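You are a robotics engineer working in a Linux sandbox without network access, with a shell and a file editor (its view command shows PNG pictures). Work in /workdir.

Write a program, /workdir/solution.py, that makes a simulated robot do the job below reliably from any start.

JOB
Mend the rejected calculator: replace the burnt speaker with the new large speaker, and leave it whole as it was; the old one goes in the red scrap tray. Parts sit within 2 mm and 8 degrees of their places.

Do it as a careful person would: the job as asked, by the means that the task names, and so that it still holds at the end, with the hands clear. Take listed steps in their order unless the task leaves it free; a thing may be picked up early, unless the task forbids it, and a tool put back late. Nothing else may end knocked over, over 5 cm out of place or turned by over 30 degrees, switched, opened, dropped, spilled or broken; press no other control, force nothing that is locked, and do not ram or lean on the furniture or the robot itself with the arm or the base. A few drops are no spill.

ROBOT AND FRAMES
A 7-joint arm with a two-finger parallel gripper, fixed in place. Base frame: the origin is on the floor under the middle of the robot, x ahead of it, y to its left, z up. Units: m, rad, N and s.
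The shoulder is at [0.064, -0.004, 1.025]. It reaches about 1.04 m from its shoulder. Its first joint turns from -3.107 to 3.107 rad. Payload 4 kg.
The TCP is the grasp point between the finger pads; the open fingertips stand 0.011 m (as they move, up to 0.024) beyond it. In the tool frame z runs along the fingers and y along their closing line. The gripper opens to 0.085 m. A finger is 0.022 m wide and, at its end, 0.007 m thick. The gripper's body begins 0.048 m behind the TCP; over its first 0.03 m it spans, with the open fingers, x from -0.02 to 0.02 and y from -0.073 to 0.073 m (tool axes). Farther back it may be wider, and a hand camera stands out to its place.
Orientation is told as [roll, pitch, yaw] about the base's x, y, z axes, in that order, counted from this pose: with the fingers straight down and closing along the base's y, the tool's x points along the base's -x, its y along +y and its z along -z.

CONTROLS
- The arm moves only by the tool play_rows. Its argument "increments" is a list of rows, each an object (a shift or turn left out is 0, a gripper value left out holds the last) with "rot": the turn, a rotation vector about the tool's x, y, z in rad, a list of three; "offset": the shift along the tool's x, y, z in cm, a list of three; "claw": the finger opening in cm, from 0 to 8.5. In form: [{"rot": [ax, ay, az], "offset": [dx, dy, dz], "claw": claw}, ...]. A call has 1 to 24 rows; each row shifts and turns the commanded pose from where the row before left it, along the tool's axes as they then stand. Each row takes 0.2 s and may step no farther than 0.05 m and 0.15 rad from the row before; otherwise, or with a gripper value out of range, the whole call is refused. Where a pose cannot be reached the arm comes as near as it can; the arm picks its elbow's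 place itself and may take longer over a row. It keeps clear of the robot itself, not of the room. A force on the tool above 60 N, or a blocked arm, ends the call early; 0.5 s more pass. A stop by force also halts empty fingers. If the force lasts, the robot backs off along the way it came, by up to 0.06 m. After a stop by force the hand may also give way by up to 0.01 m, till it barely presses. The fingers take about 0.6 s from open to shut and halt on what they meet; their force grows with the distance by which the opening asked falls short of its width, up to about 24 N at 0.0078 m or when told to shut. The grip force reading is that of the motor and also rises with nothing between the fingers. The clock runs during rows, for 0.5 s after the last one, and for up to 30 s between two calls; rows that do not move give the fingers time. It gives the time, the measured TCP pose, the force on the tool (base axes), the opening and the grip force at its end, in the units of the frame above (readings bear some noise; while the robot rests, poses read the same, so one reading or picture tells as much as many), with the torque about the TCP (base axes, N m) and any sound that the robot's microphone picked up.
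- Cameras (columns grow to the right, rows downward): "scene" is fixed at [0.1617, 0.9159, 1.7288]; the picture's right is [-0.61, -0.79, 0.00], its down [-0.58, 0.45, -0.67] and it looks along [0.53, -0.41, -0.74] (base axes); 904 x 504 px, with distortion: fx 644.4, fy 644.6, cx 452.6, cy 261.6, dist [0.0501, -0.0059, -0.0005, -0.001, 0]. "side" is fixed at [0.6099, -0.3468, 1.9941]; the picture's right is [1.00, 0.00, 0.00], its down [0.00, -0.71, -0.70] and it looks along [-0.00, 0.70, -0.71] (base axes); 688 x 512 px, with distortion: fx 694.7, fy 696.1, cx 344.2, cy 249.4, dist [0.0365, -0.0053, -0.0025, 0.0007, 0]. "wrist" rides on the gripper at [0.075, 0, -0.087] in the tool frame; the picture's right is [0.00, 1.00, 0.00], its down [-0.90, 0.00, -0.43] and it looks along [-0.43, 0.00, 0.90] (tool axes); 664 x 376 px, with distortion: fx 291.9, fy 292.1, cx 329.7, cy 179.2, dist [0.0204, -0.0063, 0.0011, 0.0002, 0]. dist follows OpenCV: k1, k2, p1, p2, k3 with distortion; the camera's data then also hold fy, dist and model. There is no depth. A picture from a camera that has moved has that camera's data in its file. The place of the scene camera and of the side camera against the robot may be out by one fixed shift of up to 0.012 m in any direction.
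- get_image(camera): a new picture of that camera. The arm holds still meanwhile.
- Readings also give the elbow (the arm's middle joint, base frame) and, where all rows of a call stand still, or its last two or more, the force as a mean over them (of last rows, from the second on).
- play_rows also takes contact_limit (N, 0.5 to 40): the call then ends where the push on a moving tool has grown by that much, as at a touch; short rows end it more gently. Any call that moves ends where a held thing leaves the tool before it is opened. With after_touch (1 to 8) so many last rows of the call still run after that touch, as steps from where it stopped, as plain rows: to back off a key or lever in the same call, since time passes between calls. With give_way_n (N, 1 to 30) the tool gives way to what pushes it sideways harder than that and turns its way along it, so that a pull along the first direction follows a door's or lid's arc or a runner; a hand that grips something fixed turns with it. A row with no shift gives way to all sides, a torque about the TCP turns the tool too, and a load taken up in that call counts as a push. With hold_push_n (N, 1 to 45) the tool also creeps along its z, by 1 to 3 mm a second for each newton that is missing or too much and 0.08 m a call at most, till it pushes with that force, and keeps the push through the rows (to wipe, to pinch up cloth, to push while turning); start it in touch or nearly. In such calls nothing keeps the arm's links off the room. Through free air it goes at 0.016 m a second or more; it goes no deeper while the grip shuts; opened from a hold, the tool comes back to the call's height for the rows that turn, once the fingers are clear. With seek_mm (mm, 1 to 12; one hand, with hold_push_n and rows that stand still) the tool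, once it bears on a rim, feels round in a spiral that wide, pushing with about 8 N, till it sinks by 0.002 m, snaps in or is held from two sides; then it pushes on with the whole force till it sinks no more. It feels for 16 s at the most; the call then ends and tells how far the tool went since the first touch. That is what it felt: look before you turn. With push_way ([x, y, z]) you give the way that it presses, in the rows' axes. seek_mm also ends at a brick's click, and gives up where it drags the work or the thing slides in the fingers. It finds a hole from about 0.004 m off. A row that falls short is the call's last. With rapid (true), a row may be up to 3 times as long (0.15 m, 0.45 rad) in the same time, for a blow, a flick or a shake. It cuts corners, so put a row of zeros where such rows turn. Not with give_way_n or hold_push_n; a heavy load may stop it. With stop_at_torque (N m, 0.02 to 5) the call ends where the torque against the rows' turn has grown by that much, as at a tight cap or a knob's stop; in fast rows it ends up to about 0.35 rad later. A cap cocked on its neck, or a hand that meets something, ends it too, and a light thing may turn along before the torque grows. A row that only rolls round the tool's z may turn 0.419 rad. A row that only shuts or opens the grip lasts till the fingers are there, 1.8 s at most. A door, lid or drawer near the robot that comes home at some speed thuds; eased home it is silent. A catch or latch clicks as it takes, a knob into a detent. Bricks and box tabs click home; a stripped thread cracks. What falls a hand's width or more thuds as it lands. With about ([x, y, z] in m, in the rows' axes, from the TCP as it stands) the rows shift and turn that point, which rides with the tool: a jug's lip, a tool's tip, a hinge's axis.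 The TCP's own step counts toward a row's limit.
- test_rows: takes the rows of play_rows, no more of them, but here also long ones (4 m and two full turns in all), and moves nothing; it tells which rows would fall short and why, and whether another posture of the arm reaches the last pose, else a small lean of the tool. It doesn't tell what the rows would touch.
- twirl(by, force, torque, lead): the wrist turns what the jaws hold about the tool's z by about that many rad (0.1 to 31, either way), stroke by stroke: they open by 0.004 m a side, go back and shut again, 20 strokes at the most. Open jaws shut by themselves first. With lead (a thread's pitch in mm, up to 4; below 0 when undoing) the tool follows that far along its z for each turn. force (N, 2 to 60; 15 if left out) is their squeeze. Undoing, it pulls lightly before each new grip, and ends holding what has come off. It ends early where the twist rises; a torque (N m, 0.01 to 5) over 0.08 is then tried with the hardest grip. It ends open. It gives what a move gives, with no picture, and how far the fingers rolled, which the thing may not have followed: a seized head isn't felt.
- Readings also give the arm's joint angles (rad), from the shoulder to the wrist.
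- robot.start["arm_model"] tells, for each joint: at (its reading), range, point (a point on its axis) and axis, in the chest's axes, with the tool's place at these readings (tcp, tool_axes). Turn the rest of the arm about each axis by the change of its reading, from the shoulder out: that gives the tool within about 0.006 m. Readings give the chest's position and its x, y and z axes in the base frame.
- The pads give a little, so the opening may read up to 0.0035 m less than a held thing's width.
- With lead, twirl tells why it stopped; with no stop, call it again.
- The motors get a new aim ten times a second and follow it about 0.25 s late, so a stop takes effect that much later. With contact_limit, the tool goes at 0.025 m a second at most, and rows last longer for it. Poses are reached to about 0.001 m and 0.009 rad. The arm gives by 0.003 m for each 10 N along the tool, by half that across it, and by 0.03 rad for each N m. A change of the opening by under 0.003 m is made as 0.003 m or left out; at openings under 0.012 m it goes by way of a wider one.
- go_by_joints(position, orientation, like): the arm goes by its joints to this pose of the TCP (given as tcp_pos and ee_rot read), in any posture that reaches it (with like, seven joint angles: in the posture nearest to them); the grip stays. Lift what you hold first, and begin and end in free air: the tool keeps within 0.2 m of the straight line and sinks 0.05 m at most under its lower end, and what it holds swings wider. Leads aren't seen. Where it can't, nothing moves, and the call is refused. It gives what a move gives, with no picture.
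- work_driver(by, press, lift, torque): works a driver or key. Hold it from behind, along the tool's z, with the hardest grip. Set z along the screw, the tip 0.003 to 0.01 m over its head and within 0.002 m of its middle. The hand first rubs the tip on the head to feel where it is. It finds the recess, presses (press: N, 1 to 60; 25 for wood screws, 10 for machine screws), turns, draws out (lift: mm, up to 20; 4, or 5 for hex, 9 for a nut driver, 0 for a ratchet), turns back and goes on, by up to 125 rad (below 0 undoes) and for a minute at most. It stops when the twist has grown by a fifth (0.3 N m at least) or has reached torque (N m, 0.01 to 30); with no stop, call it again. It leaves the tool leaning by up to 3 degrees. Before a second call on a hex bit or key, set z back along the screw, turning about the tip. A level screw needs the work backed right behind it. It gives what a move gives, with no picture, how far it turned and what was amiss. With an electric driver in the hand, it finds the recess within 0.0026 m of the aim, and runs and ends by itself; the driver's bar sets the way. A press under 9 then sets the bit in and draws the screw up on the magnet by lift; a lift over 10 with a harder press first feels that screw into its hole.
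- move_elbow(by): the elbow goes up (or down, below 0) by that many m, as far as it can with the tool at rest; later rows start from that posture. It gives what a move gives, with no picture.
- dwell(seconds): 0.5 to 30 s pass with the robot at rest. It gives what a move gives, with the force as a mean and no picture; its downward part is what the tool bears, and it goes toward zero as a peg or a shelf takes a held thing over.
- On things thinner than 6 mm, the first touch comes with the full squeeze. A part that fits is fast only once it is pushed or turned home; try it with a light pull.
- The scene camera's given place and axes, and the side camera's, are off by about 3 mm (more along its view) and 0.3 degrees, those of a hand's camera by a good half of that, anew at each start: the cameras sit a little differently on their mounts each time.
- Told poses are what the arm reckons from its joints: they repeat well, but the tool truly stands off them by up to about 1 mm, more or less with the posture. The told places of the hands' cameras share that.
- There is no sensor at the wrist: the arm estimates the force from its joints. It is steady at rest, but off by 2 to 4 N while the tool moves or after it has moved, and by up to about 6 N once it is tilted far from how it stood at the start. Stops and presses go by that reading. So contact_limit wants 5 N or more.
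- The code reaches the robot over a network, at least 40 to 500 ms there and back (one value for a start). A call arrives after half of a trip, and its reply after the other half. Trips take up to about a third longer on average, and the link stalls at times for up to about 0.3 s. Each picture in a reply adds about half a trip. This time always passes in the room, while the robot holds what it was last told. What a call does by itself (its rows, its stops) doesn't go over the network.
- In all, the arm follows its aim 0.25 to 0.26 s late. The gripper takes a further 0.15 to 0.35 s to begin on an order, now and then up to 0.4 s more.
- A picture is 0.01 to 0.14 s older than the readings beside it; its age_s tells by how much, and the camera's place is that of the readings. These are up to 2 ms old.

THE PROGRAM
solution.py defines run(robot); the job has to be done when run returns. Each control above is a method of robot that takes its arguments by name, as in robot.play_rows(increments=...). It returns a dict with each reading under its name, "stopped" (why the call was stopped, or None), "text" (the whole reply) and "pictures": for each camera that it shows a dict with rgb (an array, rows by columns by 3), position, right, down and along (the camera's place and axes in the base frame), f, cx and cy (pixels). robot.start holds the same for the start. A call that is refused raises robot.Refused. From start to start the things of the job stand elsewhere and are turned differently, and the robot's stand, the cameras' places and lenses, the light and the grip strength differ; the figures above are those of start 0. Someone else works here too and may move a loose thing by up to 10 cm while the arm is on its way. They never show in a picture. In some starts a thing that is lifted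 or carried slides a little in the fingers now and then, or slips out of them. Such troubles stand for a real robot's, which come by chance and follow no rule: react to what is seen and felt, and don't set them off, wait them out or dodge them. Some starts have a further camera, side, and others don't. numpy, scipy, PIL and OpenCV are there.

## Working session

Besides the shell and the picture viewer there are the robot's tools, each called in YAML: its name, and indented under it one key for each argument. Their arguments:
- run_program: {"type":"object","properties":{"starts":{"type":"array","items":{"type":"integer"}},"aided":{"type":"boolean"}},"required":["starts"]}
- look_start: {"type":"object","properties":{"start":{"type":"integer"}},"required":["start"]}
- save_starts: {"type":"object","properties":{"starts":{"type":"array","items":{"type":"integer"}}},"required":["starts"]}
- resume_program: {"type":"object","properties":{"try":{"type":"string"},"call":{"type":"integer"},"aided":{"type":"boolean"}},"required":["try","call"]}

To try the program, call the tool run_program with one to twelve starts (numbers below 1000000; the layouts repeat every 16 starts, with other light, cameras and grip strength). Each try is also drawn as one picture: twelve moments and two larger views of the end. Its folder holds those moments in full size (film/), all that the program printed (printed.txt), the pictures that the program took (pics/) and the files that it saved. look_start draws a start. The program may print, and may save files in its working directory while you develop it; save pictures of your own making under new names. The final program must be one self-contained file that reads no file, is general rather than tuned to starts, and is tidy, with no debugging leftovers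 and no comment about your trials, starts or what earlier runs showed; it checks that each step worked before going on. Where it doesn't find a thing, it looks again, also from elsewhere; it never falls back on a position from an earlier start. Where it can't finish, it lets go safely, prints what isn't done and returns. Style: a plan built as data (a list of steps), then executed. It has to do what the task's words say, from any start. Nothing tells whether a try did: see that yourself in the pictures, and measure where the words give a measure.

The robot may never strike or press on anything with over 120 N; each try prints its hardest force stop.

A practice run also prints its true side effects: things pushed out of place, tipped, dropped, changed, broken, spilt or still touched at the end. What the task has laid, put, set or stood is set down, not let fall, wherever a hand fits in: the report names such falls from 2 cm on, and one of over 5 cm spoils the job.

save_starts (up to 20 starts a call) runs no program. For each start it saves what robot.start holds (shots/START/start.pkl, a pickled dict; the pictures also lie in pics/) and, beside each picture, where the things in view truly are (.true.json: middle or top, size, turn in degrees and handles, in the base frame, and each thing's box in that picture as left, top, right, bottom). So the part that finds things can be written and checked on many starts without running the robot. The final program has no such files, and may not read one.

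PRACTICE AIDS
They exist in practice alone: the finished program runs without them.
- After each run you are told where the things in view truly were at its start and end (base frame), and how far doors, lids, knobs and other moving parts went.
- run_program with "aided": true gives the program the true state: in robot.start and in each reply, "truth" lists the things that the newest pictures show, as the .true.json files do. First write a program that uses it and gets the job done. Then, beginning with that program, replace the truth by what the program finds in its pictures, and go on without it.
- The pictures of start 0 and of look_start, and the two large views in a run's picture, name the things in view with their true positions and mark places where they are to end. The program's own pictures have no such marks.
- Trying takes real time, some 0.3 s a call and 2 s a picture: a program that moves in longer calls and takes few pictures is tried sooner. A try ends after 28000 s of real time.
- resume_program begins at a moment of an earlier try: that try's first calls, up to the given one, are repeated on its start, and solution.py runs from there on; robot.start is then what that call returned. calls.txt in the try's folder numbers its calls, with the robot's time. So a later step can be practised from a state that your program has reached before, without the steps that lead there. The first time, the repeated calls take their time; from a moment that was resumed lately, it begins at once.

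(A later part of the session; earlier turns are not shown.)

```bash
cd /workdir; cat dev/p4_bench.py dev/p5_arm.py
```

```text
# ---------------------------------------------------------------- the bench

# The hand's frame lies between the fingertips, with z up when they point down and the camera
# towards -x. A finger's back stands this far out from its pad at these heights.
FINGER_BACK = np.array([(0, 0), (7, 0), (8, 8), (12, 12), (14, 22), (22, 39), (44, 51)]) * MM
PALM_POINTS = np.array([(x, y, 62) for x in (-20, 20) for y in range(-72, 73, 12)]
                       + [(42, y, z) for y in range(-40, 41, 20) for z in range(95, 171, 15)]
                       + [(x, y, 85) for x in range(-110, -29, 16) for y in range(-40, 41, 16)]) * MM
CLEARANCE = 0.0015


def tip_rise(opening):
    """The fingers swing on links, so they draw back as they open."""
    return (opening / 2 - 0.006) ** 2 / 0.106


def finger_points(grip):
    """Points on the underside of both fingers, in the hand's frame."""
    outwards = np.arange(0, FINGER_BACK[-1, 0], 2 * MM)
    heights = np.interp(outwards, *FINGER_BACK.T) + tip_rise(grip.width)
    return np.array([(x, side * (grip.opening / 2 + y), z) for x in np.linspace(-0.011, 0.011, 5)
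                     for side in (-1, 1) for y, z in zip(outwards, heights)])


def depth_in(body, points):
    """How deep the deepest point lies in one of the body's blocks; below zero if all are outside."""
    x, y, z = np.abs(points[:, :1]), np.abs(points[:, 1:2]), points[:, 2:]
    x_from, x_to, y_from, y_to, top = body.T
    return np.min([x - x_from, x_to - x, y - y_from, y_to - y, top - z], axis=0).max()


@dataclass
class Grip:
    """A way to take a part. Only a plain one serves to put it in."""
    hand: np.ndarray    # in the part's frame
    width: float
    opening: float
    oddness: float

    @property
    def plain(self):
        return self.oddness < 1


def grips_of(part):
    """The plain grip first, then the same from other sides, off the middle, higher up and less widely open."""
    grips = []
    turns = np.arange(0, 2 * np.pi, np.pi / 4 if part.is_round else np.pi / 2)
    for turn, share, lift, slack in product(turns, (0, -0.35, 0.35, -0.7, 0.7), (0, 0.0035), SLACKS):
        square = abs(wrapped(turn, part.model.period)) < DEG
        length, width = part.handle if square else part.handle[::-1]
        hand = upright((0, 0, part.grip_height + lift - tip_rise(width)), turn) @ motion((share * length / 2, 0, 0))
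        oddness = ((not square or share != 0 or lift > 0) + abs(share) + 100 * lift + 0.5 * (slack < SLACKS[0])
                   + 0.4 * (turn > 0 and not part.is_round))
        grips.append(Grip(hand, width, width + slack, oddness))
    return grips


class Upset:
    """A way to turn over a part that lies the wrong way up, about the line between the fingers.

    The hand takes it, stands it on a free spot, and drags it on from there before letting it go. Places are
    x and z (mm) and the hand's lean (degrees); where room is short, it takes the part without leaning."""

    def __init__(self, width, sides, take_at, stand_at, drag=(0, 0)):
        def pose(x, z, lean=0):
            return motion((x * MM, 0, z * MM), (0, lean * DEG, 0))

        width *= MM
        self.standing, self.drag = pose(*stand_at), pose(*drag)[:3, 3]
        self.grips = []
        for side, odd, slack in product(range(sides), (0, 1), SLACKS):
            hand = pose(*take_at[:3 - odd]) @ motion(-tip_rise(width) * UP)
            hand = upright((0, 0, 0), 2 * np.pi * side / sides) @ hand
            self.grips.append(Grip(hand, width, width + slack, 1 + odd + 0.5 * (slack < SLACKS[0])))


SPEAKER_FACE_DOWN = Upset(36, sides=8, take_at=(0, 4.5, -20), stand_at=(0, 12, 30))
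SPEAKER_ON_EDGE = Upset(36, sides=1, take_at=(0, 6, -20), stand_at=(0, 12, 58))
RETAINER_FACE_DOWN = Upset(68, sides=2, take_at=(0, 4.5, -20), stand_at=(0, 12, 58))
RETAINER_ON_EDGE = Upset(68, sides=1, take_at=(0, 10, -20), stand_at=(0, 12, 58))
BOARD_FACE_DOWN = Upset(36, sides=2, take_at=(-33, 2.5, 0), stand_at=(-55, 82, 85), drag=(45, -12))


class Bench:
    """A map of what is not bare mat round the calculator."""

    CELL = 0.004

    def __init__(self, case, views, places):
        self.frame = raised(case, -CASE_HEIGHT)
        ticks = self.CELL * np.arange(-110, 111)
        self.points = carry(self.frame, np.dstack([*np.meshgrid(ticks, ticks), np.zeros((len(ticks),) * 2)]))
        self.fixture = self.area(self.frame, FIXTURE_SIZE)
        known = self.area(self.frame, np.add(FIXTURE_SIZE, 0.03))
        surround = self.area(self.frame, np.add(FIXTURE_SIZE, 0.08)) & ~known
        for thing, pose in places.items():
            known |= self.area(pose, thing.room + 0.016 + thing.size[2])
        bare = self.like_the_mat(views, surround) | known
        self.clutter = cv2.medianBlur((~bare).astype(np.uint8), 3) > 0

    def like_the_mat(self, views, surround):
        """The cells that some view shows in the hue of the mat round the fixture."""
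        tints = []
        for view in views:
            colours, shown = view.sample(self.points)
            red, green, blue = np.moveaxis(colours, 2, 0)
            tints.append(shown * ((red - green) + 1j * ((red + green) / 2 - blue)) / (colours.mean(axis=2) + 10))
        tints = np.array(tints)
        samples = tints[(tints != 0) & surround]
        likeness = tints / (np.median(samples.real) + 1j * np.median(samples.imag))
        return np.any((np.abs(np.angle(likeness)) < 20 * DEG) & (np.abs(likeness) > 0.3), axis=0)

    def area(self, pose, size):
        """The cells under a rectangle round the pose."""
        local = carry(inv(upright(pose[:3, 3], yaw_of(pose))), self.points)
        return np.all(np.abs(local[..., :2]) < np.divide(size, 2), axis=2)

    def hand_area(self, hand):
        """The cells under the gripper's body and the camera."""
        return self.area(hand, (0.05, 0.15)) | self.area(hand @ motion((-0.07, 0, 0)), (0.09, 0.09))

    def taken(self, places):
        return np.any([self.clutter, self.fixture, *(self.area(pose, thing.room) for thing, pose in places.items())],
                      axis=0)

    def block(self, pose, size):
        self.clutter |= self.area(pose, size)

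    def cluttered(self, points):
        """The share of the points that lie over clutter."""
        middle = len(self.clutter) // 2
        columns, rows, _ = np.clip(np.round(carry(inv(self.frame), points) / self.CELL).astype(int), -middle, middle).T
        return self.clutter[rows + middle, columns + middle].mean()

    def clutter_between(self, start, end):
        x, y, _ = (end - start)[:3, 3]
        lane = upright((start + end)[:3, 3] / 2, np.arctan2(y, x))
        return np.any(self.clutter & self.area(lane, (np.hypot(x, y), 0.08)))

    def crowding(self, hand, grip, places):
        """How much is in the way of the hand in this pose; a millimetre of overlap counts as one."""
        fingers, palm = carry(hand, finger_points(grip)), carry(hand, PALM_POINTS)
        bodies = [(thing.blocks, pose) for thing, pose in places.items()]
        bodies.append((CASE_BLOCKS, raised(self.frame, CASE_HEIGHT)))
        overlap = max(depth_in(body, carry(inv(pose), np.vstack([fingers, palm]))) for body, pose in bodies)
        return max(overlap + CLEARANCE, 0) / MM + 3 * self.cluttered(fingers) + self.cluttered(palm)

    def free_spot(self, room, places, shoulder, reach):
        """A place with that much room: near the calculator and the robot, away from the tray, and open to the hand."""
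        def overlap(layer, area):
            return cv2.filter2D(layer.astype(np.float32), -1, (area / area.sum()).astype(np.float32))

        def away_from(point):
            return norm((self.points - point)[..., :2], axis=2)

        taken = self.taken(places)
        remoteness = away_from(self.frame[:3, 3]) + away_from(shoulder) - 0.6 * away_from(places[TRAY][:3, 3])
        options = []
        for turn, surcharge in ((-np.pi / 2, 0), (0, 0.05)):
            pose = spun(self.frame, turn)
            cost = (remoteness + surcharge + 0.7 * overlap(taken, self.area(pose, room + 0.05))
                    + overlap(self.clutter, self.hand_area(pose)))
            cost[(away_from(shoulder) > reach) | (overlap(taken, self.area(pose, room + 0.014)) > 1e-4)] = np.inf
            options.append((cost.min(), upright(self.points.reshape(-1, 3)[cost.argmin()], yaw_of(pose))))
        cost, spot = min(options, key=lambda option: option[0])
        if np.isinf(cost):
            raise Unfinished("there is no free place on the bench")
        return spot


# ---------------------------------------------------------------- the arm

TIP = 0.0237
HAND = motion((0, 0, TIP), (0, np.pi, 0))   # leads from the tool's frame to the hand's, and back

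SHOULDER = np.array([0.06, 0.0, 0.0])   # from the chest
ARM_LENGTH = 0.728                      # from the shoulder to the wrist, nearly stretched
HAND_LENGTH = 0.333                     # from the wrist to the fingertips
UPRIGHT_REACH = 0.712
WRIST_LIMIT = 2.75
WIDE_OPEN = 0.085
DRIFT = 0.003
TOUCH = 0.0025                          # the lag that counts as a touch
GUARD = 10.0                            # newtons at which a guarded move ends
ROW_TURN = 0.14
ROWS_PER_CALL = 24


class Arm:
    """Moves the hand, and keeps track of what it holds and of what has been heard."""

    def __init__(self, robot):
        self.robot = robot
        self.reading = robot.start
        self.shoulder = robot.start["chest position"] + np.array(robot.start["chest axes"]).T @ SHOULDER
        self.aim = self.pose
        self.told_mount = inv(self.pose @ HAND) @ camera_pose(robot.start["pictures"]["wrist"])
        self.mount = self.told_mount
        self.part = None
        self.grip = None
        self.held = None        # the part's pose in the hand's frame
        self.click = None       # the last sound of a latch: "pop" or "snap"

    @property
    def pose(self):
        turn = Rotation.from_euler("xyz", self.reading["ee_rot"]).as_rotvec()
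        return motion(self.reading["tcp_pos"], turn) @ motion(-TIP * UP)

    @property
    def lag(self):
        """How far the hand is held back above its aim; it pushes with about 1.4 N a millimetre."""
        return self.pose[2, 3] - self.aim[2, 3]

    @property
    def in_usual_posture(self):
        return abs(wrapped(self.reading["joint angles"][6] - self.wrist_angle(self.pose))) < 0.9

    def view(self, name, picture):
        if name != "wrist":
            return View(picture, camera_pose(picture))
        tool = camera_pose(picture) @ inv(self.told_mount)
        return View(picture, tool @ self.mount, tool, self.reading["opening"])

    def look(self, name="wrist"):
        return self.view(name, self.robot.get_image(camera=name)["pictures"][name])

    def bearing(self, pose):
        x, y, _ = pose[:3, 3] - self.shoulder
        return np.arctan2(y, x)

    def wrist_angle(self, hand):
        """About where the last joint stands with the hand in this pose."""
        return wrapped(np.pi + yaw_of(hand) - self.bearing(hand))

    def within_reach(self, hand):
        """The pose, with the fingers leaning outwards if the arm is too short for it as it is."""
        bearing = self.bearing(hand)
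        for lean in np.arange(0, 45) * DEG:
            leaning = tipped(hand, lean * np.array([np.sin(bearing), -np.cos(bearing), 0]))
            if norm(carry(leaning, HAND_LENGTH * UP) - self.shoulder) < ARM_LENGTH:
                return leaning
        raise Unfinished("a place is out of the arm's reach")

    def jump(self, target):
        """Go by the joints, into the elbow-up posture that all other moves count on.

        While the arm finds no way there, ask again from a little nearer."""
        target = self.within_reach(target)
        order = {"position": carry(target, TIP * UP).tolist(),
                 "orientation": Rotation.from_matrix(target[:3, :3]).as_euler("xyz").tolist(),
                 "like": [self.bearing(target), 0.7, 0, 0.9, 0, 1.4, self.wrist_angle(target)]}
        for _ in range(6):
            with suppress(self.robot.Refused):
                return self.note(self.robot.go_by_joints(**order), target)
            self.move(motion((target - self.aim)[:3, 3] / 8) @ self.aim)
        raise Retry("the arm finds no way to a pose")

    def move(self, target, step=0.04, pause=0, guarded=False):
        """Go in a straight line, turning the way that the last joint allows.

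        Rows are relative, so the aim is a reckoning; a pause in free air takes out its drift."""
        start, target = self.aim, self.within_reach(target)
        shift, lean = target[:3, 3] - start[:3, 3], lean_of(target) - lean_of(start)
        spin = self.wrist_angle(target) - self.wrist_angle(start) + wrapped(self.bearing(target) - self.bearing(start))
        count = max(1, int(np.ceil(max(norm(shift) / step, (abs(spin) + norm(lean)) / ROW_TURN) - 1e-6)))
        way = [tipped(upright(start[:3, 3] + done * shift, yaw_of(start) + done * spin), lean_of(start) + done * lean)
               for done in np.linspace(0, 1, count + 1)] + [target] * pause
        steps = [inv(before @ HAND) @ after @ HAND for before, after in zip(way, way[1:])]
        rows = [{"rot": turn_of(row).tolist(), "offset": (100 * row[:3, 3]).tolist()} for row in steps]
        limit = {"contact_limit": GUARD} if guarded else {}
        for first in range(0, len(rows), ROWS_PER_CALL):
            batch = rows[first:first + ROWS_PER_CALL]
            self.note(self.robot.play_rows(increments=batch, **limit), way[first + len(batch)])
        if pause and distance(self.pose, self.aim) < DRIFT:
            self.aim = motion((self.pose - self.aim)[:3, 3] / 2) @ self.aim

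    def note(self, reading, aim):
        """Take in a call's reply, and complain if the call has not gone as asked."""
        self.reading, self.aim = reading, aim
        for click in re.findall("pop|snap", str(reading.get("heard", ""))):
            self.click = click
        halt = reading["stopped"] or next((key for key in reading if key.startswith("out of reach")), None)
        if halt:
            self.aim = self.pose
        if self.part is not None and reading["opening"] < self.grip.width - 0.005:
            part, self.part = self.part, None
            raise Dropped(part, self.pose @ self.held)
        if halt:
            raise Retry(halt)

    def sink(self, z, lag=TOUCH):
        """Go down until the hand bears on something near height z; tells how much higher that is."""
        while self.lag < lag and self.aim[2, 3] > z - lag - 0.010:
            self.move(raised(self.aim, -0.004), step=0.002)
        return self.pose[2, 3] - z

    def relax(self):
        """Take the push off whatever the hand bears on."""
        self.move(at_height(self.aim, self.pose[2, 3] - 0.0005), step=0.01)

    def set_fingers(self, opening):
        self.part = None
        if abs(self.reading["opening"] - opening) > 0.002:
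            self.note(self.robot.play_rows(increments=[{"claw": 100 * opening}]), self.aim)

    def shut_on(self, part, grip, pose):
        """The pads centre the part and square it up, but leave it free to slide and pitch."""
        self.set_fingers(0.0)
        if not -0.0035 < self.reading["opening"] - grip.width < 0.002:
            self.set_fingers(grip.opening)
            raise Retry(f"the fingers did not close on the {part.name}")
        held = inv(self.pose) @ pose
        turn = wrapped(-yaw_of(grip.hand), part.model.period)
        self.part, self.grip = part, grip
        self.held = spun(motion(held[:3, 3] * (1, 0, 1), lean_of(held) * (0, 1, 0)), turn)
```

```bash
cd /workdir; cat dev/p6_job.py dev/p7_plan.py
```

```text
# ---------------------------------------------------------------- the job

CASE_TOPS = (0.80, 0.73, 0.87, 0.66, 0.94)              # heights at which to look for the case
BEARINGS = (0.0, 0.6, -0.6, 1.2, -1.2)                  # to look round from, if it is not in sight
OUTLOOK = 0.175                                         # height over the case for wide views
OUTLOOKS = ((-0.25, -0.06), (0.02, -0.02), (0.2, -0.04))
NUDGES = np.array([(0, 0), (1, 0), (-1, 0), (0, 1), (0, -1), (2, 0), (-2, 0)]) * MM
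AIM_OFF = np.array([0.4, -0.4, 0]) * MM                 # for the camera's slant and the arm's creep as it sinks
UNLATCH_PUSHES = (0.008, 0.012, 0.016)
TRIAL_LIFT = 0.007                                      # less than the height of the fixture's walls
PRESS_LAG = 0.025
ATTEMPTS = 14


class Job:
    def __init__(self, robot):
        self.robot = robot
        self.arm = Arm(robot)
        self.case = None
        self.bench = None
        self.places = {}        # where each loose thing was last seen
        self.latched = {HATCH, BOARD, RETAINER}     # still to be freed
        self.speaker_offset = np.zeros(3)           # of the new speaker from the middle of its seat
        self.missed = []        # poses of the hand at which a grip has failed
        self.fallen = set()
        self.upsets = []        # the turns that a tumbled part still needs
        self.refusals = 0       # of a part to latch
        self.attempt = 0

    # ------------------------------------------------------------ getting to know the bench

    def find_calculator(self):
        pictures = self.robot.start["pictures"]
        names = sorted(pictures)
        views = [self.arm.view(name, pictures[name]) for name in names]
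        home = self.arm.pose
        for turn in BEARINGS:
            if self.spot_case(views):
                return
            bearing = self.arm.bearing(home) + turn
            position = self.arm.shoulder + (0.45 * np.cos(bearing), 0.45 * np.sin(bearing), 0.1)
            self.arm.jump(upright(position, bearing - np.pi / 2))
            views = [self.arm.look(name) for name in names]
        if not self.spot_case(views):
            raise Unfinished("the calculator is nowhere to be seen")

    def spot_case(self, views):
        """Search the views for the case, and confirm a find from right above it."""
        for z in CASE_TOPS:
            for view in views:
                sighting = find_shut_case(view, self.arm.shoulder, 0.8, z)
                if sighting.sure:
                    self.arm.jump(raised(sighting.pose, OUTLOOK))
                    sighting = find_shut_case(self.arm.look(), sighting.pose[:2, 3], 0.1, sighting.pose[2, 3])
                if sighting.sure:
                    self.case = sighting.pose
                    return True
        return False

    def calibrate_camera(self):
        """Views of the case from three sides tell how the hand camera really sits on its mount."""
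        def placing(values, view):
            return inv(twisted(view.camera, values[6:])) @ twisted(self.case, values)

        views = []
        for turn in (-np.pi, -np.pi / 2, 0):
            self.arm.move(spun(raised(self.case, 0.046), turn), pause=2)
            views.append(self.arm.look())
        spread = (0.01, 0.01, 0.01, 1e-4, 1e-4, 0.05) + (0.002,) * 3 + (0.003,) * 3
        values, match, _ = adjust(SHUT_CASE, views, placing, spread, (10, 8, 6, 4, 3, 2, 2))
        if match < 0.6:
            raise Retry("the views of the case do not agree")
        self.case = twisted(self.case, values)
        self.arm.mount = twisted(self.arm.mount, values[6:])

    def feel_height(self):
        """Pictures cannot tell how high the camera sits; a touch on the hatch does."""
        self.arm.move(raised(self.case, 0.03))
        self.arm.set_fingers(0.028)
        self.arm.move(raised(self.case, 0.012), step=0.01, pause=1)
        error = self.arm.sink(self.case[2, 3])
        touched = self.arm.lag > TOUCH
        self.arm.move(raised(self.case, 0.03))
        if not touched or abs(error) > 0.011:
            raise Retry("the hatch was not felt where it was seen")
        self.case = raised(self.case, error)
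        self.arm.mount = motion(-error * UP) @ self.arm.mount

    def survey(self):
        self.arm.set_fingers(WIDE_OPEN)
        views = [self.look_from(hand) for hand in self.outlooks()]
        for thing in (TRAY, NEW_SPEAKER):
            sighting = best_of([find(thing.model, view, view.tool[:2, 3], 0.3, [self.bench_top]) for view in views])
            self.places[thing] = (sighting if sighting.sure else self.search(thing, self.case)).pose
        self.bench = Bench(self.case, views, self.places)
        self.places.update({part: seat_of(part, self.case) for part in (HATCH, BOARD, RETAINER, BURNT_SPEAKER)})

    # ------------------------------------------------------------ the steps of the repair

    def take_out(self, part):
        self.grasp(part)
        if part in self.latched:
            self.unlatch(part)
        self.park(part)

    def scrap(self, part):
        def lies_in_tray():
            inside = (inv(self.places[TRAY]) @ self.places[part])[:3, 3]
            return np.all(np.abs(inside[:2]) < (TRAY.room - part.size[0] / 2) / 2) and inside[2] < TRAY.size[2]

        if not (self.upsets and lies_in_tray()):
            if self.upsets:
                self.take_tumbled(part, self.upsets.pop())
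            self.grasp(part)
            spots = [upright(TRAY_FLOOR * UP, turn) for turn in np.arange(0, 2 * np.pi, np.pi / 4)]
            spot = min(spots, key=lambda spot: self.awkwardness(
                part, self.places[TRAY] @ spot @ inv(self.arm.held), self.arm.grip))
            self.approach(TRAY, spot @ inv(self.arm.held))
            self.set_down(part, self.places[TRAY] @ spot)
        self.resight(TRAY)
        if not lies_in_tray():
            raise Retry(f"the {part.name} is not in the tray")
        self.upsets = []

    def put_in(self, part):
        if self.arm.click != "snap":
            self.take_squarely(part)
            self.line_up(part)
            self.lower_in(part)
        if self.arm.part is not None:
            self.let_go(part)
        self.check_seated(part)

    def withdraw(self):
        self.arm.move(at_height(self.arm.aim, self.case[2, 3] + 0.12))

    def give_up(self):
        """Set down what the hand holds, and get clear of the work."""
        if self.bench is None:
            return
        part = self.arm.part
        with suppress(Retry, Unfinished, self.robot.Refused):
            if part is not None and part not in self.latched:
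                self.park(part)
        with suppress(Retry, Unfinished, self.robot.Refused):
            if self.arm.part is not None:
                self.arm.sink(self.bench_top)
                self.let_go(part)
            self.withdraw()

    # ------------------------------------------------------------ looking

    @property
    def bench_top(self):
        return self.case[2, 3] - CASE_HEIGHT

    def supports(self, thing):
        """The heights at which the thing may rest level."""
        if thing is TRAY:
            return [self.bench_top]
        return [self.bench_top, self.bench_top + TRAY_FLOOR, self.case[2, 3] - thing.depth, self.case[2, 3]]

    def outlooks(self):
        return [self.case @ motion((x, y, OUTLOOK)) for x, y in OUTLOOKS]

    def look_from(self, hand):
        self.travel(hand)
        return self.arm.look()

    def search(self, thing, near):
        """Look for a thing from farther off and from other sides, and then for one that has tumbled over."""
        if self.arm.part is None:
            self.arm.set_fingers(WIDE_OPEN)
        above = upright((*near[:2, 3], self.case[2, 3] + 0.09), self.arm.bearing(near))
        views = []
        for hand in [spun(above, turn) for turn in (-np.pi / 2, np.pi / 2)] + self.outlooks():
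            views.append(self.look_from(hand))
            sighting = find(thing.model, views[-1], hand[:2, 3], 0.25, self.supports(thing))
            if sighting.sure:
                return sighting
        if self.bench is not None:
            self.search_tumbled(thing, near, views)
        if self.upsets:
            raise Moved(f"the {thing.name} has tumbled over")
        raise Unfinished(f"the {thing.name} is nowhere to be seen")

    def search_tumbled(self, thing, near, views):
        """If the thing lies on its back, note where, and how to turn it."""
        if thing is BOARD:
            sighting = best_of([find(BOARD_BACK, view, near[:2, 3], 0.15, self.supports(thing)) for view in views])
            if sighting.sure:
                self.places[thing], self.upsets = sighting.pose, [BOARD_FACE_DOWN]
        elif thing in SPEAKER_BACKS:
            sighting = find_speaker_back(SPEAKER_BACKS[thing], views, at_height(near, self.bench_top + 0.008)[:3, 3])
            if sighting.plausible:
                x, y, z = sighting.pose[:3, 2]
                self.places[thing] = upright(sighting.pose[:3, 3] - thing.size[2] * UP, np.arctan2(y, x))
                self.upsets = [SPEAKER_FACE_DOWN if z > np.cos(15 * DEG) else SPEAKER_ON_EDGE]

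    def resight(self, thing):
        """Bring the thing's place up to date; tells whether it is still where it was."""
        last, view = self.places[thing], self.arm.look()
        sighting = settle(thing.model, view, last, self.supports(thing))
        if sighting.score < 0.8:
            sighting = best_of([sighting, find(thing.model, view, last[:2, 3], 0.13, self.supports(thing))], 0.03)
        unmoved = sighting.plausible and distance(last, sighting.pose) < 0.004
        if not (unmoved or sighting.sure):
            sighting = self.search(thing, last)
        self.places[thing] = spun_towards(sighting.pose, yaw_of(last), thing.model.period)
        return unmoved

    def sight_case(self, view):
        """The case has a little play in its fixture."""
        sighting = fit(CASE, view, self.case, IN_FIXTURE)
        if sighting.match < 0.4:
            raise Retry("the case is not to be made out")
        return sighting.pose

    def measure_grip(self, view):
        """See how the part sits in the fingers now; returns its pose."""
        hand = view.tool @ HAND
        sighting = fit_in_fingers(self.arm.part, view, hand @ self.arm.held)
        if sighting.plausible and self.arm.grip.plain:
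            self.arm.held = inv(hand) @ sighting.pose
        return hand @ self.arm.held

    def has_come_out(self, part):
        """With the hand a little raised: the part has come up, and the case has not."""
        view = self.arm.look()
        case = best_of([fit(CASE, view, raised(self.case, lift), IN_FIXTURE) for lift in (0, TRIAL_LIFT)]).pose
        rise = self.measure_grip(view)[2, 3] - seat_of(part, case)[2, 3]
        return case[2, 3] < self.case[2, 3] + TRIAL_LIFT / 2 and (self.arm.click == "pop" or rise > TRIAL_LIFT / 2)

    def check_seated(self, part):
        view = self.arm.look()
        case = self.sight_case(view)
        seat = seat_of(part, case)
        if part.latches:
            sighting = fit(part.model, view, seat, LEVEL)
            seated = sighting.plausible and self.arm.click == "snap"
        else:
            sighting = settle(part.model, view, seat, [seat[2, 3]])
            seated = sighting.sure and norm(lean_of(sighting.pose)) < 3 * DEG
        self.places[part] = sighting.pose
        if not seated or distance(seat, sighting.pose) > 0.002:
            raise Retry(f"the {part.name} does not sit in its place")
        if part is NEW_SPEAKER:
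            self.speaker_offset = (inv(seat) @ sighting.pose)[:3, 3] * (1, 1, 0)

    # ------------------------------------------------------------ handling

    def clear_height(self):
        """The height at which the fingers and what they hold pass over the case."""
        if self.arm.part is None:
            return self.case[2, 3] + 0.025
        ends = np.outer((-0.5, 0.5), (self.arm.part.size[0], 0, 0))
        return self.case[2, 3] + 0.012 - carry(self.arm.held, ends)[:, 2].min()

    def rise(self, z=0.0):
        z = max(z, self.clear_height())
        if self.arm.aim[2, 3] < z - 0.002:
            self.arm.move(at_height(self.arm.aim, z), step=0.02, pause=1)

    def travel(self, hand):
        """Go to above the pose, clear of the case, and by way of it if there is clutter in between."""
        z, step = max(hand[2, 3], self.clear_height()), 0.04 if self.arm.part is None else 0.03
        self.rise(min(z, self.clear_height() + 0.02))
        if not self.arm.in_usual_posture:
            self.rise(self.case[2, 3] + OUTLOOK)
            self.arm.jump(raised(self.case, OUTLOOK))
        ends = self.arm.aim, hand
        off_the_case = all(flat_distance(self.case, end) > 0.1 for end in ends)
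        if self.bench and off_the_case and self.bench.clutter_between(*ends):
            self.arm.move(at_height(self.case, z), step)
        self.arm.move(at_height(hand, z), step, pause=1)

    def approach(self, thing, hand):
        """Come just over a pose given in the thing's frame, making sure on the way that it is still there."""
        for move in (self.travel, lambda pose: self.arm.move(pose, step=0.02, pause=1, guarded=True)):
            move(self.places[thing] @ hand @ motion((0, 0, thing.size[2] + 0.006)))
            if not self.resight(thing):
                raise Moved(f"the {thing.name} is not where it was")

    def others(self, *things):
        return {thing: pose for thing, pose in self.places.items() if thing not in things}

    def awkwardness(self, part, hand, grip):
        """How badly the hand gets at a part in this pose."""
        misses = sum(distance(hand, miss) < 0.004 and abs(wrapped(yaw_of(hand) - yaw_of(miss), np.pi)) < 0.2
                     for miss in self.missed)
        return (self.bench.crowding(hand, grip, self.others(part)) + 0.8 * misses
                + 10 * (abs(self.arm.wrist_angle(hand)) > WRIST_LIMIT)
                + 0.1 * abs(wrapped(yaw_of(hand) - yaw_of(self.case))))

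    def choose_grip(self, part, grips):
        """Pick the best of the grips, and get the fingers ready for it."""
        grip = min(grips, key=lambda grip: grip.oddness + self.awkwardness(part, self.places[part] @ grip.hand, grip))
        self.rise()
        self.arm.set_fingers(grip.opening)
        return grip

    def close_in(self, part, grip):
        hand = self.places[part] @ grip.hand
        self.missed.append(hand)
        self.arm.set_fingers(grip.opening)
        self.arm.move(hand, step=0.008, pause=1, guarded=True)
        if self.arm.lag > 0.004:
            raise Retry(f"the fingers met something over the {part.name}")
        self.arm.shut_on(part, grip, self.places[part])
        self.missed.pop()

    def grasp(self, part):
        if self.arm.part is not None:
            return
        while self.upsets:
            self.tip_over(part, self.upsets.pop(0))
        grip = self.choose_grip(part, grips_of(part)[:1 if part in self.latched else None])
        self.approach(part, grip.hand)
        self.close_in(part, grip)

    def take_squarely(self, part):
        """Get a plain grip, and a fresh one now and then while the part will not go in.

        The retainer looks the same from both sides, but only latches the right way up."""
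        if self.arm.part is not None and part is RETAINER and part in self.fallen and self.refusals >= 2:
            self.park(part)
            self.places[part] = spun(self.places[part], np.pi / 2)
            self.upsets, self.refusals = [RETAINER_FACE_DOWN, RETAINER_ON_EDGE], 0
        elif self.arm.part is not None and self.attempt % 3 == 2:
            self.park(part)
        self.grasp(part)
        if not self.arm.grip.plain:
            self.park(part)
            raise Retry(f"the {part.name} has to be taken afresh")

    def take_tumbled(self, part, upset):
        grip = self.choose_grip(part, upset.grips)
        self.travel(self.places[part] @ grip.hand @ motion(0.04 * UP))
        self.close_in(part, grip)

    def tip_over(self, part, upset):
        """The hand leans across the arm's plane, where the wrist does not have to pass through straight."""
        self.take_tumbled(part, upset)
        grip, others = self.arm.grip, self.others(part)
        spot = self.bench.free_spot(np.full(2, max(part.size[0], 0.06)), others, self.arm.shoulder, UPRIGHT_REACH)
        spots = [upright(spot[:3, 3], self.arm.bearing(spot) + turn * DEG) for turn in (115, -115, 135, -135)]
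        spot = min(spots, key=lambda spot: self.bench.crowding(spot @ upset.standing, grip, others))
        hand = spot @ upset.standing
        above = at_height(spot, hand[2, 3] + 0.07)
        self.travel(above)
        self.arm.move(raised(hand, 0.07))
        self.arm.move(raised(hand, 0.012), step=0.02, pause=1, guarded=True)
        self.arm.sink(hand[2, 3])
        self.arm.move(motion(spot[:3, :3] @ upset.drag) @ self.arm.aim, step=0.005)
        self.arm.relax()
        self.arm.set_fingers(grip.opening)
        self.places[part] = spot
        self.arm.move(raised(self.arm.aim, 0.07))
        self.arm.move(above)

    def unlatch(self, part):
        """The case lies loose, so it is pushed against its fixture's wall while the part is pulled."""
        start = self.arm.aim
        for push in UNLATCH_PUSHES:
            for pull in np.arange(0, 0.03, 0.002):
                if self.arm.click == "pop" or self.arm.pose[2, 3] > start[2, 3] + 0.004:
                    break
                self.arm.move(start @ motion((0, push + pull / 4, pull)), step=0.004)
            self.arm.move(raised(start, max(TRIAL_LIFT, pull if self.arm.click == "pop" else 0)), pause=1)
            if self.has_come_out(part):
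                self.latched.remove(part)
                return
            self.arm.click = None
            self.arm.move(start, step=0.004)
        self.let_go(part)
        raise Retry(f"the {part.name} does not come out")

    def park(self, part):
        spot = self.bench.free_spot(part.room, self.others(part), self.arm.shoulder, UPRIGHT_REACH)
        self.travel(spot @ inv(self.arm.held))
        self.set_down(part, spot)

    def set_down(self, part, spot):
        self.measure_grip(self.arm.look())
        hand = spot @ inv(self.arm.held)
        self.arm.move(raised(hand, 0.008), step=0.015)
        if self.arm.sink(hand[2, 3]) < 0.012:
            self.let_go(part)
            self.places[part] = spot
            self.resight(part)
            if norm(lean_of(self.places[part])) < 6 * DEG:
                return
        self.bench.block(spot, part.room)
        raise Retry(f"something is in the way of the {part.name}")

    def let_go(self, part):
        self.arm.relax()
        self.places[part] = self.arm.pose @ self.arm.held
        self.arm.set_fingers(self.arm.grip.opening)
        self.rise(self.places[part][2, 3] + part.size[2] + 0.015)

    def line_up(self, part):
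        """Hold the part just over its seat, by comparing it with the case in one picture.

        The retainer has to pass over both its pins and the speaker's magnet."""
        off_centre = self.speaker_offset / 2 if part is RETAINER else 0
        over_seat = motion(AIM_OFF + off_centre + (part.entry + 0.003) * UP)
        self.travel(seat_of(part, self.case) @ inv(self.arm.held))
        for _ in range(4):
            view = self.arm.look()
            pose = self.measure_grip(view)
            wanted = seat_of(part, self.sight_case(view)) @ over_seat
            hand = wanted @ inv(pose) @ self.arm.aim
            if flat_distance(wanted, pose) > 0.002:
                self.arm.move(at_height(hand, max(hand[2, 3], self.arm.aim[2, 3])), step=0.01)
            self.arm.move(hand, step=0.01, pause=1)
            if flat_distance(wanted, pose) < 0.0007 and distance(wanted, pose) < 0.003:
                return

    def lower_in(self, part):
        """Where the part lands on a pin or rim, lift it and try a little to the side.

        If it is nowhere as low as expected, a second round settles for the lowest place of the first."""
        above = self.arm.aim
        z = (seat_of(part, self.case) @ inv(self.arm.held))[2, 3]
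        snug, gaps = part.snug, []
        for nudge in [*NUDGES, *NUDGES]:
            if len(gaps) == len(NUDGES):
                snug = min(min(gaps) + 0.0005, part.snug + 0.003)
            if gaps:
                self.arm.move(at_height(self.arm.aim, above[2, 3]))
                self.arm.move(above @ motion((*nudge, 0)))
            gaps.append(self.arm.sink(z, lag=0.004))
            if gaps[-1] < snug or self.arm.click == "snap":
                return self.press_home(part, z)
        raise Retry(f"the {part.name} did not sink into its seat")

    def press_home(self, part, z):
        while part.latches and self.arm.click != "snap":
            if self.arm.lag > PRESS_LAG or self.arm.aim[2, 3] < z - PRESS_LAG - 0.008:
                self.arm.relax()
                self.refusals += 1
                raise Retry(f"the {part.name} did not latch")
            self.arm.move(raised(self.arm.aim, -0.003), step=0.003)


def seat_of(part, case):
    return case @ motion((0, 0, -part.depth))


# ---------------------------------------------------------------- the plan

@dataclass
class Step:
    text: str
    action: Callable
    parts: tuple = ()


PLAN = [
    Step("find the calculator", Job.find_calculator),
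    Step("calibrate the hand camera", Job.calibrate_camera),
    Step("feel the height of the case", Job.feel_height),
    Step("find the tray, the new speaker and free places", Job.survey),
    Step("take the hatch off", Job.take_out, (HATCH,)),
    Step("take the voice board out", Job.take_out, (BOARD,)),
    Step("take the retainer out", Job.take_out, (RETAINER,)),
    Step("lay the burnt speaker in the scrap tray", Job.scrap, (BURNT_SPEAKER,)),
    Step("put the new speaker in", Job.put_in, (NEW_SPEAKER,)),
    Step("put the retainer back", Job.put_in, (RETAINER,)),
    Step("put the voice board back", Job.put_in, (BOARD,)),
    Step("put the hatch back", Job.put_in, (HATCH,)),
    Step("take the hand away", Job.withdraw),
]


def perform(job, step):
    """Carry out a step, beginning it again as long as there are attempts left."""
    job.arm.click, job.refusals = None, 0
    for job.attempt in range(ATTEMPTS):
        try:
            step.action(job, *step.parts)
            return
        except (Retry, job.robot.Refused) as setback:
            print(f"{step.text}: {setback}")
            if isinstance(setback, Dropped):
                job.places[setback.part] = setback.pose
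                job.fallen.add(setback.part)
    raise Unfinished("every attempt failed")


def run(robot):
    job = Job(robot)
    for index, step in enumerate(PLAN):
        try:
            perform(job, step)
        except Unfinished as reason:
            job.give_up()
            print(f"Stopped, because {reason}. Not done: " + "; ".join(left.text for left in PLAN[index:]) + ".")
            return
    print("The calculator has its new speaker and is whole again; the burnt one is in the scrap tray.")
```

```bash
cd /workdir; cat dev/harness.py dev/x_drop2.py dev/lib.py dev/mkset.py dev/dsum2.py; ls dev
```

```text
# ================================================================ development harness
import os, time, traceback, pickle
np.set_printoptions(precision=1, suppress=True, linewidth=200)
_SH={'service hatch':HATCH,'rejected calculator':'C','voice board':BOARD,'speaker retainer':RETAINER,'burnt speaker':BURNT_SPEAKER,'large speaker':NEW_SPEAKER,'scrap tray':TRAY}
class _Log:
    job=None; n=0; pics=0; truth={}; f=None; t=0; step=''
def _say(*a): print(f'{_Log.n:3d} {_Log.t:6.1f}',*a,file=_Log.f); _Log.f.flush()
def _rel(P):
    j=_Log.job; C=j.case if j.case is not None else np.eye(4); E=inv(C)@P
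    return f"({E[0,3]*1e3:.1f},{E[1,3]*1e3:.1f},{E[2,3]*1e3:.1f} y{yaw_of(E)/DEG:.1f} l{lean_of(E)[0]/DEG:.1f},{lean_of(E)[1]/DEG:.1f})"
def _true(th):
    t=_Log.truth.get(th)
    if t is None: return ''
    z=t['foot_top_z'][1] if th=='C' else t['centre'][2]-th.size[2]/2
    return f" TRUE{_rel(upright([*t['centre'][:2],z],np.radians(t['yaw'])))[:-10]} t{t.get('tilt')})"
class _Robot:
    def __init__(s,r): s.r=r; s.start=r.start; s.Refused=r.Refused
    def __getattr__(s,name):
        def call(**kw):
            if name=='play_rows' and 'SABOTAGE' in globals():
                out=SABOTAGE(s.r,kw)
                if out is not None: return out
            out=getattr(s.r,name)(**kw); _Log.n+=1; _Log.t=out.get('t',_Log.t)
            if 'truth' in out and name=='get_image': _Log.truth={_SH[t['name']]:t for t in out['truth'] if t['name'] in _SH and 'centre' in t}
            return out
        return call
def _wrap(cls,name,after):
    old=getattr(cls,name)
    def new(self,*a,**k):
        r=old(self,*a,**k); after(self,r,*a,**k); return r
    setattr(cls,name,new)
_note=Arm.note
def _n(self,reading,aim):
    try: _note(self,reading,aim)
    finally:
        F=np.array(reading['contact_force'])
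        _say('   arm',_rel(self.pose),f"lag {self.lag*1e3:.1f} F{F} op {reading['opening']*1e3:.1f} q7 {reading['joint angles'][6]:.2f} dev {wrapped(reading['joint angles'][6]-self.wrist_angle(self.pose)):.2f}",reading.get('heard',''),reading['stopped'] or '')
Arm.note=_n
_look=Arm.look
def _l(self,name='wrist'):
    pic=self.robot.get_image(camera=name)['pictures'][name]; v=self.view(name,pic); j=_Log.job
    _say('   look',name,_Log.pics)
    if SAVE: pickle.dump(dict(pic=pic,camera=v.camera,tool=v.tool,opening=v.opening,case=j.case,held=self.held,part=self.part and self.part.name,places={k.name:p for k,p in j.places.items()},truth={getattr(k,'name',k):t for k,t in _Log.truth.items()},step=_Log.step),open(f'v{_Log.pics}.pkl','wb'))
    _Log.pics+=1; return v
Arm.look=_l
def _wrapf(name,after):
    old=globals()[name]
    def new(*a,**k):
        r=old(*a,**k); after(r,*a,**k); return r
    globals()[name]=new
_depth=[0]
_find=find
def find(*a,**k):
    _depth[0]+=1
    try: r=_find(*a,**k)
    finally: _depth[0]-=1
    _say(' find',_rel(r.pose),f'm {r.match:.2f} s {r.seen:.2f}'); return r
_wrapf('settle',lambda r,*a,**k: _depth[0] or _say(' settle',_rel(r.pose),f'm {r.match:.2f} s {r.seen:.2f}'))
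_wrapf('find_shut_case',lambda r,*a,**k: _say(' case?',_rel(r.pose),f'm {r.match:.2f} s {r.seen:.2f}'))
_wrapf('fit_in_fingers',lambda r,p,v,g: _say(' infingers',p.name,_rel(r.pose),f'm {r.match:.2f} held',(inv(v.tool@HAND)@r.pose)[:3,3]*1e3,turn_of(inv(v.tool@HAND)@r.pose)/DEG,_true(p)))
_wrap(Job,'resight',lambda s,r,th: _say(' resight',th.name,r,_rel(s.places[th]),_true(th)))
_wrap(Job,'sight_case',lambda s,r,v: _Log.truth and _say(' case',_true('C')))
_wrap(Job,'has_come_out',lambda s,r,p: _say(' out',r))
_wrapf('fit',lambda r,m,*a,**k: m is CASE and _say(' casefit',_rel(r.pose),f'm {r.match:.2f} s {r.seen:.2f}'))
_wrap(Arm,'sink',lambda s,r,*a,**k: _say(' sink',round(r*1e3,1)))
_wrap(Job,'feel_height',lambda s,r: _say(' mount',(inv(s.arm.told_mount)@s.arm.mount)[:3,3]*1e3,turn_of(inv(s.arm.told_mount)@s.arm.mount)/DEG,'case z',round(s.case[2,3],4)))
_perform=perform
def perform(job,step):
    _Log.job=job; _Log.step=step.text; _say('STEP',step.text)
    def action(job,*a):
        try: step.action(job,*a)
        except Exception as e: _say('EXC',type(e).__name__,e); raise
    _perform(job,Step(step.text,action,step.parts))
_run=run
SAVE=True
def run(robot):
    _Log.f=open('log.txt','w'); t0=time.process_time()
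    _run(_Robot(robot)); print(f'calls {_Log.n} pics {_Log.pics} t {_Log.t:.0f} cpu {time.process_time()-t0:.0f}')
_wrap(Job,'choose_grip',lambda s,g,p,_: _say(' grip',p.name,g.hand[:3,3]*1e3,f'turn {yaw_of(g.hand)/DEG:.0f} w {g.width*1e3:.0f} op {g.opening*1e3:.0f} odd {g.oddness:.2f} awk {s.awkwardness(p,s.places[p]@g.hand,g):.2f}'))
_wrapf('find_speaker_back',lambda r,*a,**k: _say(' find underside',_rel(r.pose),f'm {r.match:.2f} s {r.seen:.2f}'))

_rng=None; _done={}
DROPS={NEW_SPEAKER:2,RETAINER:3,BOARD:3,HATCH:2}
ATTEMPTS=24
_print=print
def print(*a,**k):
    if 'file' in k or str(a[0]).startswith(('Stopped','The calc','calls')): _print(*[str(x)[:70] if 'file' not in k else x for x in a],**k)
def SABOTAGE(r,kw):
    global _rng
    j=_Log.job
    if _rng is None: _rng=np.random.default_rng(int(abs(r.start['pictures']['wrist']['rgb'].astype(int).sum())+SEED)%100000)
    if j is None or j.arm.part is None or not _Log.step.startswith('put') or not j.arm.grip.plain: return None
    rows=kw['increments']; p=j.arm.part
    if 'offset' not in rows[0] or _done.get(p,0)>=DROPS.get(p,0): return None
    T=j.arm.aim@HAND; way=[]
    for x in rows: T=T@motion(np.array(x['offset'])/100,x['rot']); way.append(T@HAND)
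    if flat_distance(way[-1],j.case)>0.01 or way[-1][2,3]<j.case[2,3]+0.008 or j.arm.aim[2,3]<j.case[2,3]+0.008: return None
    _done[p]=_done.get(p,0)+1
    k=max(0,len(rows)-int(_rng.integers(2,8)))
    new=[dict(x) for x in rows]
    new[k]['claw']=j.arm.grip.width*100+1.0
    r.play_rows(increments=new)
    out=dict(r.play_rows(increments=[{'claw':0}])); out['stopped']='sabotage'
    tr=r.get_image(camera='wrist').get('truth',[])
    _Log.truth={_SH[t['name']]:t for t in tr if t['name'] in _SH and 'centre' in t}
    _say('SAB',p.name,k,len(rows),_true(p))
    return out
SEED=0
import glob,sys
sys.path.insert(0,'/workdir/dev')
for f in sorted(glob.glob('/workdir/dev/p[0-9]_*.py')): exec(compile(open(f).read(),f,'exec'))
from data import *
np.set_printoptions(precision=2,suppress=True,linewidth=200)
_s=pickle.load(open('/workdir/shots/1/start.pkl','rb'))
_T=motion(_s['tcp_pos']); _T[:3,:3]=Rot.from_euler('xyz',_s['ee_rot']).as_matrix()@DOWN
MOUNT=np.linalg.inv(_T)@camera_pose(_s['pictures']['wrist'])
def view(d,n,err=np.eye(4)):
    r=load(d,n)
    if r is None: return None,None
    p,T,L,tr=r; c=camera_pose(p); v=View(p,c@err,c@np.linalg.inv(MOUNT),L['opening']); v.raw=p['rgb']; return v,tr
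def tpose(t,top=False): return upright([*t['centre'][:2],t['foot_top_z'][1 if top else 0]],np.radians(t['yaw']))
def topdown(v,T,z,ur,vr,res):
    U,V=np.meshgrid(np.arange(ur[0],ur[1]+res/2,res),np.arange(vr[1],vr[0]-res/2,-res))
    c,ok=v.sample(carry(T,np.stack([U,V,U*0+z],-1)*MM)); return c,ok
def draw(v,items,sc=2,mask=False):
    im=cv2.resize(v.raw[:,:,::-1],None,fx=sc,fy=sc,interpolation=cv2.INTER_CUBIC); im=(255*(im/255.)**0.75).astype(np.uint8)
    if mask:
        U,V=np.meshgrid(np.arange(im.shape[1]),np.arange(im.shape[0])); px=(np.stack([U,V],-1)+0.5)/sc-0.5
        loc=np.concatenate([(px-v.centre)/v.focal,np.ones(U.shape+(1,))],-1)*0.3
        m=v.shows(loc,px).astype(np.uint8); im[cv2.morphologyEx(m,cv2.MORPH_GRADIENT,np.ones((2,2)))>0]=(255,0,255)
    for model,T in items:
        pl=np.linalg.inv(v.camera)@T; px=v.pixels(carry(pl,model.points)); sh,e,n,st=v.edges(model,pl,2)
        for a,s,b,w in zip(px,sh,e,st):
            if s: cv2.circle(im,tuple(np.round(((a+0.5)*sc-0.5)*16).astype(int)),20,(0,255,255) if w>0.5 and np.linalg.norm(a-b)<1 else (0,0,255),-1,cv2.LINE_AA,4)
    return im
def sheet(ims,cols,name='z'):
    ims=list(ims); h=max(i.shape[0] for i in ims); w=max(i.shape[1] for i in ims)
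    ims=[np.pad(i,((0,h-i.shape[0]),(0,w-i.shape[1]),(0,0))) for i in ims]
    while len(ims)%cols: ims.append(ims[0]*0)
    cv2.imwrite(f'/workdir/pics/{name}.png',np.vstack([np.hstack(ims[i:i+cols]) for i in range(0,len(ims),cols)]))

TH={'H':HATCH,'B':BOARD,'R':RETAINER,'O':BURNT_SPEAKER,'N':NEW_SPEAKER,'T':TRAY}
def moved(pose,shift): return motion(shift)@pose
def vload(run,n):
    D=pickle.load(open(f'/workdir/runs/{run}/v{n}.pkl','rb')); v=View(D['pic'],D['camera'],D['tool'],D['opening']); v.raw=D['pic']['rgb']; return v,D
def vall(pat):
    import os,re
    for d in sorted(glob.glob('/workdir/runs/'+pat)):
        for n in range(len(glob.glob(d+'/v*.pkl'))): yield os.path.basename(d),n
def crop(v,im,T,r,sc):
    c=(v.pixels(carry(inv(v.camera),T[:3,3]))*sc).astype(int); c=np.clip(c,0,np.array(im.shape[1::-1])); im=np.pad(im,((r,r),(r,r),(0,0))); return im[c[1]:c[1]+2*r,c[0]:c[0]+2*r].copy()
exec(open('/workdir/dev/lib.py').read())
import os
NAMES={'new speaker':NEW_SPEAKER,'burnt speaker':BURNT_SPEAKER,'retainer':RETAINER,'voice board':BOARD,'board':BOARD,'hatch':HATCH}
out=[]; seen=set()
for d in sorted(glob.glob('/workdir/runs/0[2-9]*')):
    run=os.path.basename(d)
    if not os.path.exists(d+'/v10.pkl'): continue
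    N=len(glob.glob(d+'/v*.pkl')); Ds=[]
    for n in range(N):
        D=pickle.load(open(f'{d}/v{n}.pkl','rb')); D.pop('pic'); Ds.append(D)
    for n in range(10,N):
        D=Ds[n]
        if D['tool'] is None: continue
        h=inv(D['case'])@D['tool']@HAND
        if norm(h[:3,3]-(0.2,-0.04,0.175))>0.006: continue
        part=next((p for k,p in NAMES.items() if k in D['step']),None)
        if part is None: continue
        t=next((Ds[m]['truth'][part.name] for m in range(n,n-6,-1) if part.name in Ds[m]['truth']),None)
        key=(run,part.name,None if t is None else tuple(np.round(np.array(t['centre'])/0.004)))
        if key in seen: continue
        seen.add(key)
        out.append((run,n,part.name,t)); 
        c=None if t is None else np.round(carry(inv(D['case']),np.array(t['centre']))*1e3)
        print(run[:3]+'_'+run[9:],n,part.name[:3],c,t and t.get('tilt'),end=' | ')
pickle.dump(out,open('/workdir/dev/tumbleset.pkl','wb')); print(len(out)); print(next(t for *_,t in out if t))
import sys,re,glob
for d in sorted(sum([glob.glob('/workdir/runs/'+a) for a in sys.argv[1:]],[])):
    L=open(d+'/log.txt').read().splitlines(); print(d.split('/')[-1], 'OK' if 'whole again' in open(d+'/printed.txt').read() else 'FAILED'); cur=None
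    for l in L+['0 0 STEP']:
        w=l.split()
        if len(w)<3: continue
        if w[2] in('STEP','SAB'):
            if cur and (len(cur)>5 or not re.search(r't[0-9]\)',cur[1])): print('  ',' '.join(cur)[:230])
            elif cur: print('  ',cur[0][:3],'easy',end='')
            cur=None
            if w[2]=='SAB': cur=[w[3][:3],re.sub(r'\.\d|\sl ','',l[l.find('TRUE')+4:]) if 'TRUE' in l else '?']; first=True
        elif cur is not None:
            if w[2]=='look' and first: cur.append('v'+w[4]); first=False
            elif w[2]=='find': cur.append('f'+w[-3][2:])
            elif w[2]=='EXC' and w[3] not in('Dropped','Moved'): cur.append('!'+w[-1][:7])
            elif w[2]=='grip' and float(w[-1])>0.6: cur.append(f'g{w[-1][:3]}')
    print()
aided.py
build.sh
cal.pkl
data.py
dsum.py
dsum2.py
e1.py
e2.py
e3.py
e4.py
e5.py
e6.py
e7.py
e8.py
e9.py
geo.py
harness.py
inhand.py
lib.py
mkset.py
mont.py
old
p1_geometry.py
p2_models.py
p3_vision.py
p4_bench.py
p5_arm.py
p6_job.py
p7_plan.py
summ.py
t1.py
t10.py
t11.py
t12.py
t13.py
t14.py
t15.py
t16.py
t17.py
t18.py
t19.py
t2.py
t20.py
t21.py
t22.py
t23.py
t24.py
t25.py
t26.py
t27.py
t28.py
t29.py
t3.py
t30.py
t31.py
t32.py
t33.py
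t34.py
t35.py
t4.py
t5.py
t6.py
t7.py
t8.py
t9.py
tumbleset.pkl
window.py
x_drop.py
x_drop2.py
x_flip.py
x_jump.py
x_resume.py
x_small.py
x_turn.py
x_unlatch.py
xlib.py
```

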